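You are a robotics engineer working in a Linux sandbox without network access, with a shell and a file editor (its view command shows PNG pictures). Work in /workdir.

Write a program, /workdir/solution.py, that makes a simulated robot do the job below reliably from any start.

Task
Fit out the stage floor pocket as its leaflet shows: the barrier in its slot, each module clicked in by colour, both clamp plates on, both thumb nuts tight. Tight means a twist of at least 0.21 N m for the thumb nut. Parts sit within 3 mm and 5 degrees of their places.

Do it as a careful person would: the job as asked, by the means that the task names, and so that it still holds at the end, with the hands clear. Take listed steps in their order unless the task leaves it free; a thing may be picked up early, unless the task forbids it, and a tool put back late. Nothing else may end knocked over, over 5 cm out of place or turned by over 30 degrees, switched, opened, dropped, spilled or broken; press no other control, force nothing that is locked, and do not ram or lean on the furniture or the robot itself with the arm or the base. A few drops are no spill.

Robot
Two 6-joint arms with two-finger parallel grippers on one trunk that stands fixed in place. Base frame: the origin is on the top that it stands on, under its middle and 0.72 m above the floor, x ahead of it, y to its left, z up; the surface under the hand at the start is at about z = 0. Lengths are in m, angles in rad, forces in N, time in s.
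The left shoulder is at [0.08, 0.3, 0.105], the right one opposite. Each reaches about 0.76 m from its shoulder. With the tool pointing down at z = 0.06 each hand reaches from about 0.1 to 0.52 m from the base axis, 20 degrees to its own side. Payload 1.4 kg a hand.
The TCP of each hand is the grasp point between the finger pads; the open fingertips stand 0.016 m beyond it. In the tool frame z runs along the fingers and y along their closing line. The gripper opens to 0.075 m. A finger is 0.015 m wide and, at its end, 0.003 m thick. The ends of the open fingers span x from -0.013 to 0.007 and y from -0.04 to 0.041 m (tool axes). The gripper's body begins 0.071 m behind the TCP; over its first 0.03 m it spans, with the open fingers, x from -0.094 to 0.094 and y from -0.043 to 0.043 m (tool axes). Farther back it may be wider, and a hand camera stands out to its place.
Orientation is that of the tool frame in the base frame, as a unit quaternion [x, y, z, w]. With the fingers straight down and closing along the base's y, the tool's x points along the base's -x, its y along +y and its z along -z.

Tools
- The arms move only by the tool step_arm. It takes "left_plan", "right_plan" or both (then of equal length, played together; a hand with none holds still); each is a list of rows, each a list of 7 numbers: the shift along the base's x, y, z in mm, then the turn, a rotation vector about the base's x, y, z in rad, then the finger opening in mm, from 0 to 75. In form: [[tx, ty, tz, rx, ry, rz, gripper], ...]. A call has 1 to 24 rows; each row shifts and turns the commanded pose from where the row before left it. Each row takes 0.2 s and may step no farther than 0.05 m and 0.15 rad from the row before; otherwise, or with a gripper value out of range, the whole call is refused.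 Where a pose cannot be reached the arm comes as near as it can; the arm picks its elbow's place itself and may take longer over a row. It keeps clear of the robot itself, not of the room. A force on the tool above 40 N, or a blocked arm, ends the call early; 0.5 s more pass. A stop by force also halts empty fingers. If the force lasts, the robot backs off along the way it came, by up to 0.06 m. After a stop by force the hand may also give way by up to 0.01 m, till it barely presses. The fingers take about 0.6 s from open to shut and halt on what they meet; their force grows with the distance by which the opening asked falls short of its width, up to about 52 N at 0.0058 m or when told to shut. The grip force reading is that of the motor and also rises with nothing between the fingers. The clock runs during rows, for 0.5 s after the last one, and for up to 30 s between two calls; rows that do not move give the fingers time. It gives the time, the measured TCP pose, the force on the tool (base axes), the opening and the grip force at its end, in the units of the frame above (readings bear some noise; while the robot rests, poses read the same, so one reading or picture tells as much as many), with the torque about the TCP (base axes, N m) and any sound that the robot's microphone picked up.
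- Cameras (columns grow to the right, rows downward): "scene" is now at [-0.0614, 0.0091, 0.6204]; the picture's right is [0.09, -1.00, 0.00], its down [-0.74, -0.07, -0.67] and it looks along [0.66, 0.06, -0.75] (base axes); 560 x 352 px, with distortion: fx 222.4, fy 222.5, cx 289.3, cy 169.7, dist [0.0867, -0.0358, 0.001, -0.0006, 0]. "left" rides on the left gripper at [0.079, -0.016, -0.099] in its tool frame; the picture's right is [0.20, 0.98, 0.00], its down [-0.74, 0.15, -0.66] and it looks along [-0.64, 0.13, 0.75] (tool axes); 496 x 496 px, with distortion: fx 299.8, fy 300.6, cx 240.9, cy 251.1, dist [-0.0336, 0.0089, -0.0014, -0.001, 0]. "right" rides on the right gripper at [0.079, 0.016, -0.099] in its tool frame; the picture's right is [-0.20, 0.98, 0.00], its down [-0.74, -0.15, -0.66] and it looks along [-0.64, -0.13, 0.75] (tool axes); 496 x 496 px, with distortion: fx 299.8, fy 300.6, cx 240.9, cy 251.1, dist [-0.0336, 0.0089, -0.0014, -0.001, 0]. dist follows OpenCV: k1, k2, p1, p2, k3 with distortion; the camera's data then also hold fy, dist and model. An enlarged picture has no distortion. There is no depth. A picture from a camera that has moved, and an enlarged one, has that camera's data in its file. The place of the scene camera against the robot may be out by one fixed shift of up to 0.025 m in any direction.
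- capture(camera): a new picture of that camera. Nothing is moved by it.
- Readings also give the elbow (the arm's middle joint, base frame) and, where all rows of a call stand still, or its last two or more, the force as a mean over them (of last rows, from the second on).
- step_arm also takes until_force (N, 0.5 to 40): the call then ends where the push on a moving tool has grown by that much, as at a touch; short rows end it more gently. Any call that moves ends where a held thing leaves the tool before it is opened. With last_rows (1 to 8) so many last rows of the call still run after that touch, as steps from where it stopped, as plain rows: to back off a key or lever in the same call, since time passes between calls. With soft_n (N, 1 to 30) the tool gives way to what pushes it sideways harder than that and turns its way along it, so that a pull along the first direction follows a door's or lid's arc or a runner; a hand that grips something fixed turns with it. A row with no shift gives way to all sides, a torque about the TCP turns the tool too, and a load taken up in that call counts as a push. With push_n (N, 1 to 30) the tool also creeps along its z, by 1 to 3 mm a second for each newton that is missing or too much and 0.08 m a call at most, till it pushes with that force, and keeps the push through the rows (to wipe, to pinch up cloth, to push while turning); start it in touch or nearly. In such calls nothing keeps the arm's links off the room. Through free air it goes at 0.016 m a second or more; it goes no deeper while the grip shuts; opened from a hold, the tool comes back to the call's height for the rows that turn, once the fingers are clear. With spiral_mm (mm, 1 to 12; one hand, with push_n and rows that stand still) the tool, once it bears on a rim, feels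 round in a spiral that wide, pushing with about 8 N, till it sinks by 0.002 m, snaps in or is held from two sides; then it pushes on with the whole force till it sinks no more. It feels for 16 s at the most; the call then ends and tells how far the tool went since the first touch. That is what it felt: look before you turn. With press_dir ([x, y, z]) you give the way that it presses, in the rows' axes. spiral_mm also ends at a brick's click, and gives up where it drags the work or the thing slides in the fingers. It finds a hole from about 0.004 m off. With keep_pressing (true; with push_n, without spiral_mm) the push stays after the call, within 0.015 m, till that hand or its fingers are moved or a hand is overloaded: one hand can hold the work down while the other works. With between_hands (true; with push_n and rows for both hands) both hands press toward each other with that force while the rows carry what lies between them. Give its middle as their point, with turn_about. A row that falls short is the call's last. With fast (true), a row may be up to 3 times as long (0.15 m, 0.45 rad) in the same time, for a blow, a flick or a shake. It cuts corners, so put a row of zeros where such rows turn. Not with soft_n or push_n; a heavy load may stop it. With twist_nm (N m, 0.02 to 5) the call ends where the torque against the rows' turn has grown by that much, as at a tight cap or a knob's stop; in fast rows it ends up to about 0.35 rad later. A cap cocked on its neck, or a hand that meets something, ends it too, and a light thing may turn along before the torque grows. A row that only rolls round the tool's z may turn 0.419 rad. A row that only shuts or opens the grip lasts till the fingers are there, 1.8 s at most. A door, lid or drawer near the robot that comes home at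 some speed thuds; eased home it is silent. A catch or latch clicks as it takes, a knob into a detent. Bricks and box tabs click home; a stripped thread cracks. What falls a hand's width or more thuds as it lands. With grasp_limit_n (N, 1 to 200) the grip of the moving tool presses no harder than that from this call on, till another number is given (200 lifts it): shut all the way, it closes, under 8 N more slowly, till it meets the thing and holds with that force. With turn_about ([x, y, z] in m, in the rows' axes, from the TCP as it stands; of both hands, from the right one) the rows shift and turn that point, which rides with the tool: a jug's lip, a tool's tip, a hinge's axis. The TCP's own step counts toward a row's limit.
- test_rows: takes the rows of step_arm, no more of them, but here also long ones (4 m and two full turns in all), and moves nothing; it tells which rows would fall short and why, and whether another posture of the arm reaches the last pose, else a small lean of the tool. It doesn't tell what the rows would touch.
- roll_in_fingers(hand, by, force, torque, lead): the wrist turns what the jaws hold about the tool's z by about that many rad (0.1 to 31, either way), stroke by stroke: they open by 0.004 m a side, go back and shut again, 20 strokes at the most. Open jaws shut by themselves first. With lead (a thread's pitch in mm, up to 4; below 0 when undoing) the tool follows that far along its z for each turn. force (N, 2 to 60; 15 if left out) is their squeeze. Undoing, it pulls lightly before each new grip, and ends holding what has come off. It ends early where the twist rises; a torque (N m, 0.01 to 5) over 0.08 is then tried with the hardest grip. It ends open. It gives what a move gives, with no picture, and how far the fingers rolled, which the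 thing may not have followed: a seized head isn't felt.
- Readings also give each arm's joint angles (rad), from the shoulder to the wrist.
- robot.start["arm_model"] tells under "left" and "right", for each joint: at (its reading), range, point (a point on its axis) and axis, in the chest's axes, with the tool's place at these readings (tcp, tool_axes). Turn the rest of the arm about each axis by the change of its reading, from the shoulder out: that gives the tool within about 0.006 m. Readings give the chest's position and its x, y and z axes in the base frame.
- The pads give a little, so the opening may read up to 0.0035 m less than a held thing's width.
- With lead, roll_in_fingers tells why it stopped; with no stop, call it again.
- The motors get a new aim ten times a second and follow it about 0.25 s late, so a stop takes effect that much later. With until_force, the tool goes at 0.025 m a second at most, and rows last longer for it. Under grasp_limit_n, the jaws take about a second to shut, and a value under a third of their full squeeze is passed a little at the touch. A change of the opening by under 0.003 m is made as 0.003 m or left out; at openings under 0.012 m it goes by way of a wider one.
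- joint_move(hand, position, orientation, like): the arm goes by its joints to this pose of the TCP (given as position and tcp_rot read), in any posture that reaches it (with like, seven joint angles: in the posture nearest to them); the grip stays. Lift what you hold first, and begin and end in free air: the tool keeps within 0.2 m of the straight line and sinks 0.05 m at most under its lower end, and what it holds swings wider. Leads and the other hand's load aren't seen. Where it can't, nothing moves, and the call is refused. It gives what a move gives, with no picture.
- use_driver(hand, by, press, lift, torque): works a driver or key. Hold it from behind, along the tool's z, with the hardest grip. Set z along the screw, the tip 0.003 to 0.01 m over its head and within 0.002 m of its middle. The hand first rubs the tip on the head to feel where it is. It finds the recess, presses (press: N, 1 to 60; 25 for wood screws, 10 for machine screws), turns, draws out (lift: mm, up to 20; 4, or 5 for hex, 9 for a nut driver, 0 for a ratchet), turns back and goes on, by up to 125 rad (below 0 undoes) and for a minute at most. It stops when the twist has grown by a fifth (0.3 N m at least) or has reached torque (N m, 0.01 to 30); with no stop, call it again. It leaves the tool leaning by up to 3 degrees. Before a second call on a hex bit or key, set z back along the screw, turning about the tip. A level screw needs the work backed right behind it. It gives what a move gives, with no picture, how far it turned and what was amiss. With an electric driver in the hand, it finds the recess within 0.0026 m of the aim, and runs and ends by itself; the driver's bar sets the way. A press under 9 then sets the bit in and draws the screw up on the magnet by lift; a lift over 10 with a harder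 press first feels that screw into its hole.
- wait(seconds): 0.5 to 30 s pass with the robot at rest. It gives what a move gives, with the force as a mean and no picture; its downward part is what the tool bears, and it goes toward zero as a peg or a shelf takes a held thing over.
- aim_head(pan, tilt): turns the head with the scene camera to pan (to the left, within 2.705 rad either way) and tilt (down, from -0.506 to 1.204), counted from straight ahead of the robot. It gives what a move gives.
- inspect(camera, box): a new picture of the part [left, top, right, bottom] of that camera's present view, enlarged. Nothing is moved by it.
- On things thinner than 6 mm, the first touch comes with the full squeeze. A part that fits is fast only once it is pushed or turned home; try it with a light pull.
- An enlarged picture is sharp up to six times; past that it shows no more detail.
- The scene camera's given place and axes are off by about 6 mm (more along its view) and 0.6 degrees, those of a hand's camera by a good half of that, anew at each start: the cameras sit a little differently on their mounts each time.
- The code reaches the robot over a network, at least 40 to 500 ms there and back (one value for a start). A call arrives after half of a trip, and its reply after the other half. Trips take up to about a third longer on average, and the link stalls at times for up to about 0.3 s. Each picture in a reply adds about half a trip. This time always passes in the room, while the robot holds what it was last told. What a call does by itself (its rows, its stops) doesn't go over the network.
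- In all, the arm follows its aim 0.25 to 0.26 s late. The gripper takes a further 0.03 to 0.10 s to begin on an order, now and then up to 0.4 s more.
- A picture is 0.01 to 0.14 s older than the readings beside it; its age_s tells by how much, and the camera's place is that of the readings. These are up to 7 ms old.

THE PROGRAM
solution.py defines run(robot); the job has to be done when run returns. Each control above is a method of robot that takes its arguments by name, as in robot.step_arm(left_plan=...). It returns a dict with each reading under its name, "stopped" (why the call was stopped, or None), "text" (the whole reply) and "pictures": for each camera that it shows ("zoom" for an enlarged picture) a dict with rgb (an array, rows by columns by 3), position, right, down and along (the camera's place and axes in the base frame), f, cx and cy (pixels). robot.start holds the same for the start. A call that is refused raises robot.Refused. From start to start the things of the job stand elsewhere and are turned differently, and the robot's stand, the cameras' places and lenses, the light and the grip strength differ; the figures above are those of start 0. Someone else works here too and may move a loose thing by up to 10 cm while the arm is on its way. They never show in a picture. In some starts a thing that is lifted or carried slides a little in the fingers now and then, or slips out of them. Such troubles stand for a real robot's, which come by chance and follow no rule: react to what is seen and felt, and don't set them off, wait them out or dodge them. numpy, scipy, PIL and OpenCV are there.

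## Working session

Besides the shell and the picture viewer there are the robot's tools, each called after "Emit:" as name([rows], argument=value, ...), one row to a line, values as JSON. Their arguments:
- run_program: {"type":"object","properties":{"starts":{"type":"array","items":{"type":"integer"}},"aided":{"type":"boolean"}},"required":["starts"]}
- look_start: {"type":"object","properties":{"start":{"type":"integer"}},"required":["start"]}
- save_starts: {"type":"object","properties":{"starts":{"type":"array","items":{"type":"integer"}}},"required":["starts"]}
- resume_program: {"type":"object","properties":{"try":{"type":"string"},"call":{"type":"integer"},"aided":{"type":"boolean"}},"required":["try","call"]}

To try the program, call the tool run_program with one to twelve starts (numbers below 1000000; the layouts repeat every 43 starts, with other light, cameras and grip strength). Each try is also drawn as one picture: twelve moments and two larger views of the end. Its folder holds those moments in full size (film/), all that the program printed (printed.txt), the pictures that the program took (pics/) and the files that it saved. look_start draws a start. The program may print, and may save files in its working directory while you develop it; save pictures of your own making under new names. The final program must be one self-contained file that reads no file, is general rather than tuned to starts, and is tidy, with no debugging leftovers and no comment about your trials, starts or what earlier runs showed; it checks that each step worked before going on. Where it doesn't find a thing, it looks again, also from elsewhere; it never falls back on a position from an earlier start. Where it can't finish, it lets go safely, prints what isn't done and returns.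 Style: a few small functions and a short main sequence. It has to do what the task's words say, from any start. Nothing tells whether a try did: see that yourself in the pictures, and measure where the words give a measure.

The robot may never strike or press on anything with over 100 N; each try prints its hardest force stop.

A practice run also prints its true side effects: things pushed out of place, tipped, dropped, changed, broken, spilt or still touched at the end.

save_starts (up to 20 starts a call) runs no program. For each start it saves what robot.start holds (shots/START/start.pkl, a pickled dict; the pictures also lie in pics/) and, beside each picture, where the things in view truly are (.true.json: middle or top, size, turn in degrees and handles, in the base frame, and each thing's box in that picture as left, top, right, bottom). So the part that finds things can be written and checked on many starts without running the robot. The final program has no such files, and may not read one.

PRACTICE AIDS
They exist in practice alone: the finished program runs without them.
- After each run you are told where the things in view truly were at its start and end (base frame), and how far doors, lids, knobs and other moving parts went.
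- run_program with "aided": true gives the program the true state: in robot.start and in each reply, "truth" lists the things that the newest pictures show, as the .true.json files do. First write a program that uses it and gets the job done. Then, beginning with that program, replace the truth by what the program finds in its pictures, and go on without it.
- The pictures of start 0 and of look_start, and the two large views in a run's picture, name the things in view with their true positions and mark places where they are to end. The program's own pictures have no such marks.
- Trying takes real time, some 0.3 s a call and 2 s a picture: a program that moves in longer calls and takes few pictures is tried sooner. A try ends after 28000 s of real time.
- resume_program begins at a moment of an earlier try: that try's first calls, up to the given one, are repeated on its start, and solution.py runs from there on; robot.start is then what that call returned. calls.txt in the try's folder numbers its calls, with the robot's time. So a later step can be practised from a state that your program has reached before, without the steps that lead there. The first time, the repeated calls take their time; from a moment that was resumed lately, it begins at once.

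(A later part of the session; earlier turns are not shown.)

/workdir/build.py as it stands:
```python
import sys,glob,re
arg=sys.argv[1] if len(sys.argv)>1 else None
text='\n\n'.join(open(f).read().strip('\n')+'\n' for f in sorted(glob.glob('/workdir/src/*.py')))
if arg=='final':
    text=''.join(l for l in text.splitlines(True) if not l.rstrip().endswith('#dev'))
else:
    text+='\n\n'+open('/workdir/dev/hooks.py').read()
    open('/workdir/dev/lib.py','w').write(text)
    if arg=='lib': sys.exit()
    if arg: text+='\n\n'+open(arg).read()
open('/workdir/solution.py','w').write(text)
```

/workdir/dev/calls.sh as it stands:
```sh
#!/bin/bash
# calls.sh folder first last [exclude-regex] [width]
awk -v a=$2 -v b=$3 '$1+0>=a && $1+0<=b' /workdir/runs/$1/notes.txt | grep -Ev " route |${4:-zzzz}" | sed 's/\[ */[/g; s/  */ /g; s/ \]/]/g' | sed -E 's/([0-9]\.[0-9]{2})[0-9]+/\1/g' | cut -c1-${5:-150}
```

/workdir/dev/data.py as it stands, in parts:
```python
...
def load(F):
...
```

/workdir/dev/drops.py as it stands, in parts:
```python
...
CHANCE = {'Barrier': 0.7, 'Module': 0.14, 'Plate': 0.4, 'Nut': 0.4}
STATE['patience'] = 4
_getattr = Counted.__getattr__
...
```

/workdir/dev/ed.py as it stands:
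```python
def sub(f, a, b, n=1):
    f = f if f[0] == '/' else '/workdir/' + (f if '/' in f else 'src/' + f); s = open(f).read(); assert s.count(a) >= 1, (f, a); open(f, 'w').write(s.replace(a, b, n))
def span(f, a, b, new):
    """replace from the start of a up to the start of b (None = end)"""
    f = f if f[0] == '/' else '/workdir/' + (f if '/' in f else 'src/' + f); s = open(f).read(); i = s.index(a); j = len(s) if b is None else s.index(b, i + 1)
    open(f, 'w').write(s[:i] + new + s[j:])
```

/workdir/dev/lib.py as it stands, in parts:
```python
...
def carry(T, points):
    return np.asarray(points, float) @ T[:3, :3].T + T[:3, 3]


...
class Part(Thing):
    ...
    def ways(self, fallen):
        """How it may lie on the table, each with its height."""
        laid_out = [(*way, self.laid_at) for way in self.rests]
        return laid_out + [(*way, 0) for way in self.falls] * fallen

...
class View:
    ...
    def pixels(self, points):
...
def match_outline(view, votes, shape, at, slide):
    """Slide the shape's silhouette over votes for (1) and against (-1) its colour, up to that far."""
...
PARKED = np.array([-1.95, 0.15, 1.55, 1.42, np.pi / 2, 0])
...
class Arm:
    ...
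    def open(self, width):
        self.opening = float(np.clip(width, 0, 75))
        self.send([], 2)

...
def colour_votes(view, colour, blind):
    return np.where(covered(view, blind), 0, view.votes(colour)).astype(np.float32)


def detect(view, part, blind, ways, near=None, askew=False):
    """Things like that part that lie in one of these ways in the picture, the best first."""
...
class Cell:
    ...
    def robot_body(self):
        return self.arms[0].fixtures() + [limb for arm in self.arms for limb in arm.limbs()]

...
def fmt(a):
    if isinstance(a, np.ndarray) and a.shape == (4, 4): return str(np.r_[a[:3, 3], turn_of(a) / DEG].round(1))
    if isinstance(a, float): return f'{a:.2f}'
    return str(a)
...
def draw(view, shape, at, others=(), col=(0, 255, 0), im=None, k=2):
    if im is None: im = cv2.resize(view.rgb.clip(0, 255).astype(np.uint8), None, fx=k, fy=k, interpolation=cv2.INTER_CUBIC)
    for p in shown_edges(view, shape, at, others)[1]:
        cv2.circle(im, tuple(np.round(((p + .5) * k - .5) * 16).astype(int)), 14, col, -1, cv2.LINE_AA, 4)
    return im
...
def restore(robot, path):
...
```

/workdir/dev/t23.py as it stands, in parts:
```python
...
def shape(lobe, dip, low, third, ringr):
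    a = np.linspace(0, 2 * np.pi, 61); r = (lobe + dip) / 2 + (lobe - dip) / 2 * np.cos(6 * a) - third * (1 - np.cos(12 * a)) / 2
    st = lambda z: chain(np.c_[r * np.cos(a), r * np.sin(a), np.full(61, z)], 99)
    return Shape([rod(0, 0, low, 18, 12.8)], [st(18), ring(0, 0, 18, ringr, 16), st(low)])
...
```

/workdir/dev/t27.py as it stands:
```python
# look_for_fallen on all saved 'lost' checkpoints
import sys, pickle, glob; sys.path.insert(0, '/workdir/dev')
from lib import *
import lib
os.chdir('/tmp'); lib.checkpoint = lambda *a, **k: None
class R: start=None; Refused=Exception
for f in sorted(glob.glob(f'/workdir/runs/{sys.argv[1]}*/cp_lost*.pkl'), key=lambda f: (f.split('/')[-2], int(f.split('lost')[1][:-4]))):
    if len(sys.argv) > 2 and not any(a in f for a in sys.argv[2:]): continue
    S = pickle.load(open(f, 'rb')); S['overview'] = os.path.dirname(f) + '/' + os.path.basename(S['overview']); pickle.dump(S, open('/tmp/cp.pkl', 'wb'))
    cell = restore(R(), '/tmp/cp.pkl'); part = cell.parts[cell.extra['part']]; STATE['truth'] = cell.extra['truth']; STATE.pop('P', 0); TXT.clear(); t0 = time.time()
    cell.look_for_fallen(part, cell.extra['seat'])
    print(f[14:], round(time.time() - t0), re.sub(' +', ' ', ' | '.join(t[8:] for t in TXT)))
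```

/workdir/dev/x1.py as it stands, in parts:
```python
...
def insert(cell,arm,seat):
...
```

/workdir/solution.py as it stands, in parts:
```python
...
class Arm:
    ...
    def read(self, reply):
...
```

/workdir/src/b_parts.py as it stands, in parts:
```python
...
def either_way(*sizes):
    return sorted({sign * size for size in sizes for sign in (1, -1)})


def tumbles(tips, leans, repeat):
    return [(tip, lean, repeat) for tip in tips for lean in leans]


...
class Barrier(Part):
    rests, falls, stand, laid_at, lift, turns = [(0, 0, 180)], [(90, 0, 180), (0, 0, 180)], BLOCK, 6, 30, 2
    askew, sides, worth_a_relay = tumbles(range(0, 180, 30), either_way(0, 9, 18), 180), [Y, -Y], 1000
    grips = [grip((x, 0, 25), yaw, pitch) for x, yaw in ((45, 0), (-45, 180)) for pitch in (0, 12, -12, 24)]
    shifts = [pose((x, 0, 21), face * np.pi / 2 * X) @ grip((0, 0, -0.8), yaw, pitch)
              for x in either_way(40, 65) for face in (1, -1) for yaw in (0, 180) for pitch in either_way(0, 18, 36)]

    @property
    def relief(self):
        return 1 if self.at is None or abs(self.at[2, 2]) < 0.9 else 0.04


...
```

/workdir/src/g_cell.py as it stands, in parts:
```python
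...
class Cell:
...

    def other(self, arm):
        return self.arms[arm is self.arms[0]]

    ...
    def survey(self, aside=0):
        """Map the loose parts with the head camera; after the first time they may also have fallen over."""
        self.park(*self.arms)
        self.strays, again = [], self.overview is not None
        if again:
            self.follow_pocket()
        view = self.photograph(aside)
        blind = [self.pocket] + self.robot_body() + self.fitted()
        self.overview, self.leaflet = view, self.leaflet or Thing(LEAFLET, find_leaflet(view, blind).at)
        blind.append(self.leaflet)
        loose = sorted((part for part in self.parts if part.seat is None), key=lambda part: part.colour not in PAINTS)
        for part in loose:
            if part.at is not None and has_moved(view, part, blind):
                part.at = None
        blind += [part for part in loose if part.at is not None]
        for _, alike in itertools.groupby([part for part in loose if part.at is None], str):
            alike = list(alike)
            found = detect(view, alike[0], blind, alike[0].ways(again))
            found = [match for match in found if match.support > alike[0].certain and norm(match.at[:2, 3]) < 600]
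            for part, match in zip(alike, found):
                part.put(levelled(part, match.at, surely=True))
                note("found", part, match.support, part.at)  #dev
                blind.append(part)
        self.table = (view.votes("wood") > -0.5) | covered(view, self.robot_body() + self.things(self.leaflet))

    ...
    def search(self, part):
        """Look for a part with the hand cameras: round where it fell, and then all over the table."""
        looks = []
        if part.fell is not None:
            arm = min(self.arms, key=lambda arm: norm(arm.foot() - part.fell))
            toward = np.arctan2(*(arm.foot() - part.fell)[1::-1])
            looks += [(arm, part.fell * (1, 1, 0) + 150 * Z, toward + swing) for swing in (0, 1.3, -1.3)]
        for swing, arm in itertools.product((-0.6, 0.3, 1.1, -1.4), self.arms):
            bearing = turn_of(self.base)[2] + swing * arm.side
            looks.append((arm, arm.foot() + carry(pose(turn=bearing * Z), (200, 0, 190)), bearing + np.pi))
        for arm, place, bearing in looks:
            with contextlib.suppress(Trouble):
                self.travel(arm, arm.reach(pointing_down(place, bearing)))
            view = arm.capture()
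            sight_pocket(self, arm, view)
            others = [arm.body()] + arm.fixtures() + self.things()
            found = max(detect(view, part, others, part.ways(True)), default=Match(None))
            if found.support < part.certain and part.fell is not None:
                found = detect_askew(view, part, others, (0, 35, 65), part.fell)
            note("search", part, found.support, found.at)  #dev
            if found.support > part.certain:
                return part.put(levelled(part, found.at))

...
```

View /tmp/m.png

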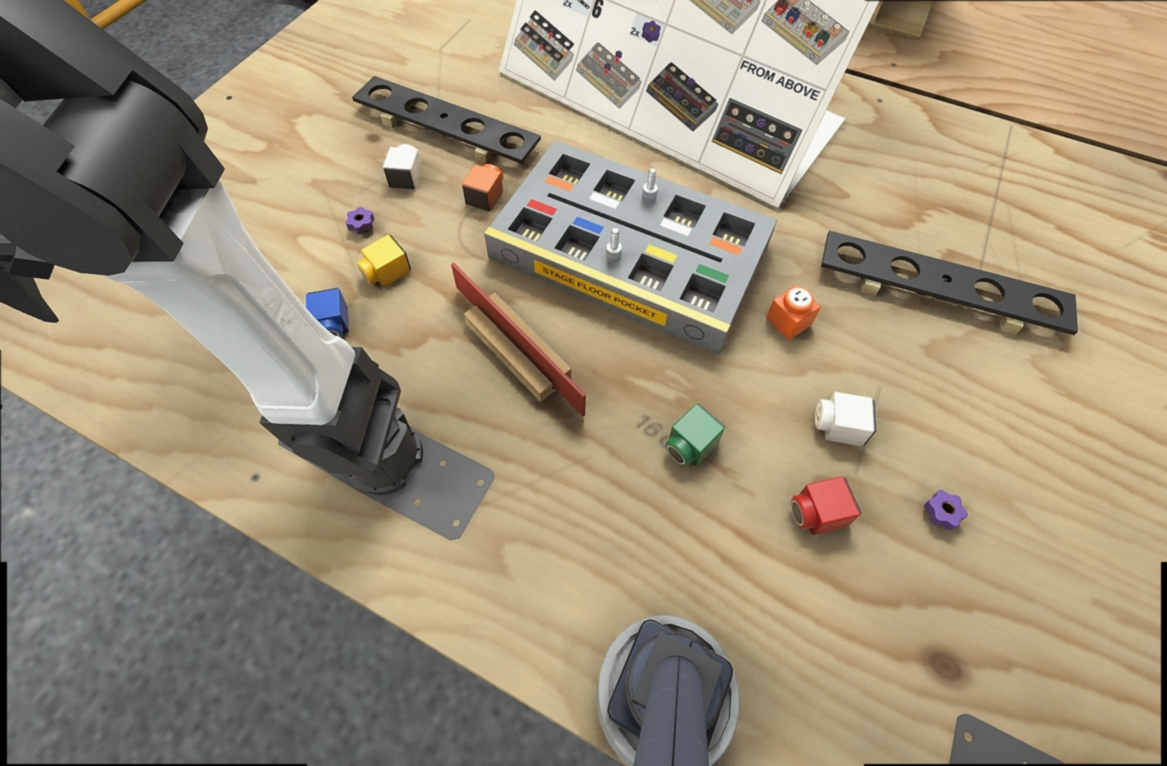

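```bash
cd /workdir && cat > dev/t33.py <<'EOF'
import sys, pickle, glob; sys.path.insert(0, '/workdir/dev')
from lib import *
os.chdir('/tmp')
class R: start=None; Refused=Exception
ims=[]
for f in sorted(sum((glob.glob(f'/workdir/runs/{a}/cp_0.pkl') for a in sys.argv[1:]), [])):
    S = pickle.load(open(f, 'rb')); S['overview'] = os.path.dirname(f) + '/' + os.path.basename(S['overview']); pickle.dump(S, open('/tmp/cp.pkl', 'wb'))
    cell = restore(R(), '/tmp/cp.pkl'); view = cell.overview
    for a in cell.arms: a.q = PARKED.copy()
    blind = [cell.pocket, cell.leaflet] + cell.robot_body()+[q for q in cell.parts if q.at is not None]
    for name in 'white module','dark plate':
      p=[q for q in cell.parts if str(q)==name][0]
      m=[m for m in detect(view, p, blind, p.ways(True)) if norm(m.at[:2,3])<600]
      if not m: ims.append(np.zeros((300,300,3),np.uint8)); continue
      m=m[0]
      print(f[14:-9],m.support,m.count,fmt(m.at), match_outline(view,colour_votes(view,p.colour,blind),p.shape,m.at,0).support)
      im=np.pad(draw(view,p.shape,m.at,blind,k=2),((150,150),(150,150),(0,0))); c=(view.pixels(carry(m.at,p.shape.middle))*2).astype(int)
      ims.append(im[c[1]:c[1]+300,c[0]:c[0]+300])
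cv2.imwrite('/tmp/m.png',np.vstack([np.hstack(ims[0::2]),np.hstack(ims[1::2])])[:,:,::-1])
EOF
python3 dev/t33.py 020_start2 021_start10 021_start6 021_start8
```

```text
020_start2 0.46252373 143 [-373.9 -430.3   17.3   90.2    0.9    0.9] 0.9862533211708069
020_start2 0.6530874 264 [-204.9 -454.5    0.5    0.     0.1   -0.2] 1.4812716245651245
021_start10 0.48428345 132 [-385.7 -435.8   17.    89.    16.    16. ] 1.2286934852600098
021_start10 0.6053843 261 [ -11.8 -454.9   -0.2    0.    -0.1    0.2] 1.4830060005187988
021_start6 0.49456617 149 [-371.9 -430.7   16.6   90.4   -0.    -0.1] 1.2845185995101929
021_start6 0.62128055 270 [ -97.3 -454.9    0.     0.     0.     0. ] 1.5144586563110352
021_start8 0.5217856 143 [-403.7 -441.3   17.4   85.5   33.4   33.6] 1.3084681034088135
021_start8 0.6201081 259 [-164.  -455.4   16.1    0.     0.    -0. ] 1.4929766654968262
```

View /tmp/m.png

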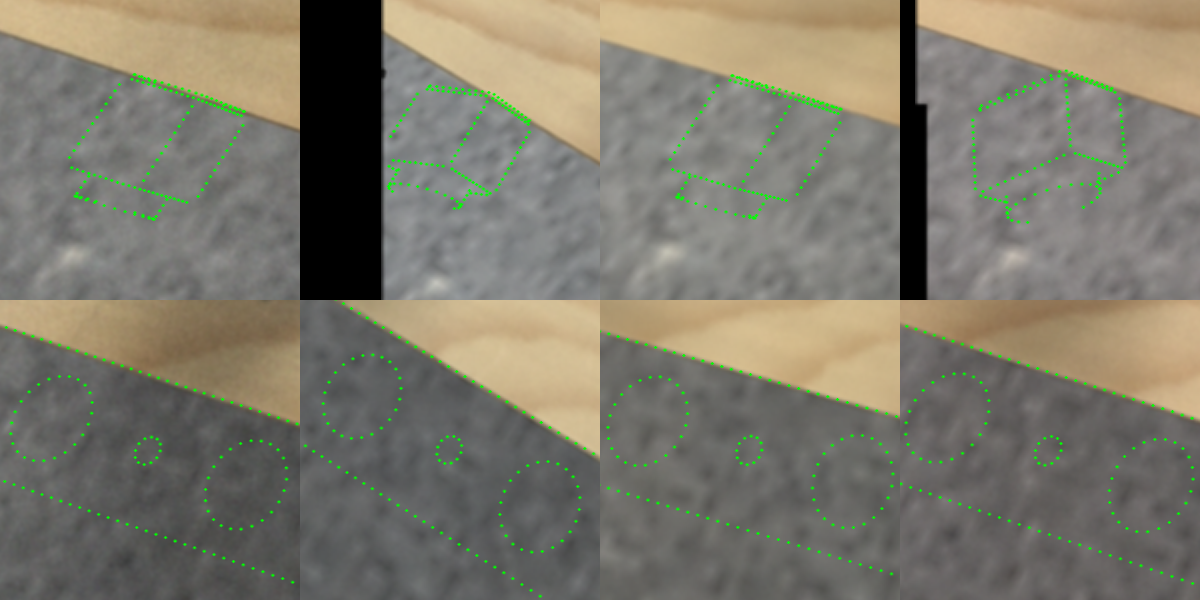

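```bash
cd /workdir && cat > /tmp/e2.py <<'EOF'
import sys; sys.path.insert(0,'/workdir/dev')
from ed import *
sub('g_cell.py', "if match.support > alike[0].certain and norm(match.at[:2, 3]) < 600]", "if match.support > alike[0].certain and self.is_at_hand(match.at)]")
sub('g_cell.py', '''    def other(self, arm):''', '''    def is_at_hand(self, at):
        """Whether that place is ahead of the robot and not far from the pocket."""
        return (inv(self.base) @ at)[0, 3] > 0 and norm(at[:2, 3]) < 600

    def other(self, arm):''')
sub('g_cell.py', '''            if found.support > part.certain:
                return part.put''', '''            if found.support > part.certain and self.is_at_hand(found.at):
                return part.put''')
sub('b_parts.py', '''    askew, sides, worth_a_relay = tumbles(range(0, 180, 30), either_way(0, 9, 18), 180), [Y, -Y], 1000
''', '''    askew, sides = tumbles(range(0, 180, 30), either_way(0, 9, 18), 180), [Y, -Y]
    certain, worth_a_relay = 0.38, 1000
''')
EOF
python3 /tmp/e2.py; python3 build.py lib; dev/calls.sh 021_start8 440 450 x | tail -5;  dev/calls.sh 021_start8 480 488 x | tail -4; dev/calls.sh 021_start8 890 900 x | tail -5; dev/calls.sh 021_start10 368 378 x | tail -4; cat dev/slips.py | head -20
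```

```text
446 p99 685s spot red module 0.61 0.91 161 [0.92 -1.63 1.05 -0.19 -1.57 -0.01] [291.7 -127.2 18. 89.8 -6.4 -3.9]
447 p99 688s at grip [0.75 0.77 -1.16 0.13 -0.7 -0.05] False
448 p99 690s closed 33.40 34.00 60.50 [0.72 1.19 -1.61 -0.06 -0.55 0.01]
449 p99 692s reply right stopped in row 6 (right hand): the held thing left the tool; the commanded pose is now the measured one ['stopped in row 6 (r
449 p99 692s TROUBLE the red module has slipped out of the fingers
481 p112 740s closed 33.30 34.00 60.30 [0.8 0.56 -1.16 -0.01 0.06 -0.13]
483 p113 743s grasp red module 0.84 0.85 98 33.30 [-0.93 -0.51 -0.25 0.07 0.03 0.1] [-1.09 -0.53 -0.15 0.23 -0.16 0.3]
487 p113 746s reply left stopped in row 6 (left hand): the held thing left the tool; the commanded pose is now the measured one ['stopped in row 6 (le
487 p113 746s TROUBLE the red module has slipped out of the fingers
891 p183 1315s at grip [1.02 -0.18 0.26 -0.05 -0.06 -0.35] True
893 p183 1317s closed 47.50 48.00 60.20 [-0.06 -0.35 -2.6 0.1 0.13 -0.04]
895 p184 1320s grasp dark plate 0.95 0.98 170 47.40 [1.08 -0.28 0.16 0.01 -0.25 -0.04] [1.89 -0.58 -0.77 0.39 0.01 -0.17]
899 p184 1324s reply left stopped in row 7 (left hand): the held thing left the tool; the commanded pose is now the measured one ['heard: thud', 'stop
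899 p184 1324s TROUBLE the dark plate has slipped out of the fingers
371 p70 558s closed 33.10 34.00 54.50 [-0.42 0.25 0.02 0.07 0.11 -0.2]
373 p71 561s grasp white module 0.85 0.92 108 33.10 [0.59 -0.48 0.6 -0.02 -0.11 0.06] [0.78 -0.54 0.65 -0.39 -0.84 0.46]
377 p71 570s reply left stopped in row 7 (left hand): the held thing left the tool; the commanded pose is now the measured one ['stopped in row 7 (lef
377 p71 570s TROUBLE the white module has slipped out of the fingers
import sys,glob,re
n=0
for f in sorted(glob.glob('/workdir/runs/0[12]*/notes.txt')):
    if int(f.split('/')[-2][:3])<int(sys.argv[1]): continue
    L=open(f).read().split('\n'); last=None; picks=0; out=[]
    for i,l in enumerate(L):
        if ' closed ' in l: last=i; picks+=1
        if 'slipped out' in l and not any('DROP' in x for x in L[i-3:i]):
            t=lambda x:int(x.split()[2][:-1]); phase=[x.split()[3] for x in L[last+1:i]]
            out.append(f"{' '.join(l.split()[5:7])} +{t(l)-t(L[last])}s {','.join(p for p in phase if p not in('pocket',))}")
    print(f.split('/')[-2],picks,out)
```

```bash
cd /workdir && sed -i "s/^CHANCE = .*/CHANCE = {'Barrier': 0.5, 'Module': 0.08, 'Plate': 0.3, 'Nut': 0.3}/; s/STATE\['patience'\] = 4/STATE['patience'] = 6/" dev/drops.py && python3 build.py dev/drops.py && python3 -c "import ast;ast.parse(open('solution.py').read())" && python3 dev/t31.py 021_start10 019_start9 && python3 dev/t27.py 020 2>&1 | cut -c1-260 | tail -14; free -m
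```

```text
019_start9 8 red0.52 blu0.88 gre0.76 ora0.93 ora0.89 red0.73 yel0.81 pur1.10 pur1.07 whi0.95 whi0.81 dar1.23 dar0.93 missing [] stands 3
    again 1 1.00/0.53/2.50 1.00/0.88/0.47 1.00/0.76/0.24 1.00/0.93/1.39 1.00/0.89/1.00 1.00/0.70/1.19 1.00/0.80/1.54 1.00/1.10/0.59 1.00/1.05/0.64 1.00/0.95/0.30 1.00/0.80/1.54 1.00/1.23/1.01 1.00/0.93/2.10 []
021_start10 8 red0.69 gre0.89 ora0.92 ora0.78 red0.93 yel0.95 pur1.17 pur1.11 whi0.97 whi0.57 dar1.17 dar1.06 missing ['blue module'] stands 3
    again 2 1.00/0.68/1.69 1.00/0.89/0.73 1.00/0.92/1.06 1.00/0.78/0.30 1.00/0.93/0.24 1.00/0.94/0.17 1.00/1.17/0.85 1.00/1.10/0.16 1.00/0.97/0.72 1.00/0.57/0.34 1.00/1.16/0.50 1.00/1.06/1.48 []
020_start0/cp_lost85.pkl 2 askew red barrier [1.33] [ 2.7 41.8 38.8 90.1 1.4 -1.4] | fallen seated 0.71676993 228 0.964601 [ 2. -6. 50.4 -7. 1.2 -0.4] | fallen red barrier [ 4. 34.9 47.2 90.1 1.4 -1.4] [ 3.94 13.86 47.12] true [16.9 1.8 46. -0.7 90. ]
020_start0/cp_lost1253.pkl 1 askew purple nut [0.93] [-11.2 30.7 53.4 60.6 155.7 60.7] | fallen seated 0.50770044 97 -0.096599184 [-9.4 43.6 54.2 0.2 2.8 0. ] | fallen purple nut [ -9.1 20. 65.5 60.6 155.7 60.7] [-6.69 25.29 58.59] true [ 8.3 43.5 60. -40.4 14
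020_start0/cp_lost1279.pkl 1 askew purple nut [0.93] [-10.8 28.5 56.2 -21. 151. 44.3] | fallen seated 0.49512288 102 -0.110771924 [-9.1 43.5 54.2 -0.2 2.1 -0.3] | fallen purple nut [ -9.1 20.2 65.5 -21. 151. 44.3] [-6.65 25.25 58.45] true [ 8.3 43.5 60. -40.4 
020_start0/cp_lost1313.pkl 1 askew purple nut [0.92] [-10.8 28.6 56. -21. 151.1 44.4] | fallen seated 0.48402768 113 -0.30372542 [ -1.7 -43.9 93.9 2.4 5.5 -0.9] | fallen purple nut [ -9.1 20.2 65.5 -21. 151.1 44.4] [-6.65 25.25 58.45] true [ 8.3 43.5 60. -40.4
020_start2/cp_lost89.pkl 2 askew red barrier [1.34] [ 6.4 41.5 40. 90.2 0.5 -1.5] | fallen seated 0.74874896 228 1.0232108 [ 4.5 -4.5 49.4 -7.9 1. -0.8] | fallen red barrier [ 7.3 36.3 46.3 90.2 0.5 -1.5] [ 7.02 15.35 46.23] true [16.9 24.5 46. -2.1 90. ]
020_start2/cp_lost163.pkl 3 askew red barrier [1.17, -0.01] [-31.2 4.5 43.3 88.2 16.8 18.5] | fallen seated 0.5240849 179 -0.06558364 [ 3.8 -0.6 43.7 -3.6 0.7 0.9] | fallen red barrier [-30.8 2.7 45.6 88.2 16.8 18.5] [-22.76 -16.67 45.85] true [-13.1 -7.5 46. 
020_start2/cp_lost190.pkl 3 askew red barrier [1.18, 0.15] [-30.4 0.5 48.5 87.3 20.1 18. ] | fallen seated 0.4419256 202 -0.15254292 [ 4.4 0.1 45. -2.7 -0.1 1.5] | fallen red barrier [-30.8 1.8 46.7 87.3 20.1 18. ] [-22.12 -17.29 47.05] true [-13.1 -7.5 46. 22
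020_start2/cp_lost212.pkl 3 askew red barrier [1.18, 0.17] [-31.2 4.1 43.7 88.1 16.8 18.5] | fallen seated 0.5194674 173 -0.07115063 [ 3.8 -0.3 43.3 -3.7 0.7 0.9] | fallen red barrier [-30.9 2.6 45.6 88.1 16.8 18.5] [-22.84 -16.75 45.87] true [-13.1 -7.5 46. 2
020_start5/cp_lost647.pkl 2 askew blue module [0.65] [-41.6 -40.2 31. 2.4 -1.6 -0.9] | fallen seated 0.766129 124 0.54979944 [-41.9 -46.3 32.9 -1.9 -0.7 -0.1] | fallen blue module [-41.9 -46.3 32.9 -1.9 -0.7 -0.1] [-42.22 -45.52 55.89] true [-42.6 -43.9 57. -0
020_start5/cp_lost1434.pkl 1 askew purple nut [0.82] [ -6.9 44.3 40.8 50.4 19.9 -59.7] | fallen seated 0.4935937 115 -0.37959558 [-6.4 46.4 74.7 -0.9 -5.4 0.5] | fallen purple nut [ -6.7 36.9 49.3 50.4 19.9 -59.7] [-8.03 30. 54.88] true [-7.9 32.8 74. -3.4 44.
020_start5/cp_lost1492.pkl 1 askew purple nut [0.89] [ 1.4 56.8 42.3 36. 1.2 -4.9] | fallen seated 0.417688 109 -0.43826097 [ 10.7 -45.7 77.9 -0.7 -2.3 -0.5] | fallen purple nut [ 1. 52.9 47. 36. 1.2 -4.9] [ 0.95 47.56 54.26] true [ 1.3 43.1 74. -9.2 44. ]
020_start5/cp_lost1612.pkl 1 askew purple nut [0.88] [ 0.8 45.9 43.1 32.2 17. -64.9] | fallen seated 0.48689038 112 -0.36522046 [ -9. -47.2 68.5 0.7 -7.4 2.6] | fallen purple nut [ 0.5 42.7 46.8 32.2 17. -64.9] [-0.03 37.64 54.23] true [-0.1 33.5 74. -8.5 44. 
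020_start5/cp_lost1680.pkl 1 askew purple nut [0.9] [-0.3 47.2 42.4 36.1 2. -4.5] | fallen seated 0.46312362 99 -0.3892513 [ -9.8 -45.9 63. -0.7 -2.8 1. ] | fallen purple nut [-0.7 43.2 47. 36.1 2. -4.5] [-0.58 37.94 54.26] true [-0.1 33.5 74. -8.5 44. ]
               total        used        free      shared  buff/cache   available
Mem:            3984         358        3415          13         451        3625
Swap:              0           0           0
```

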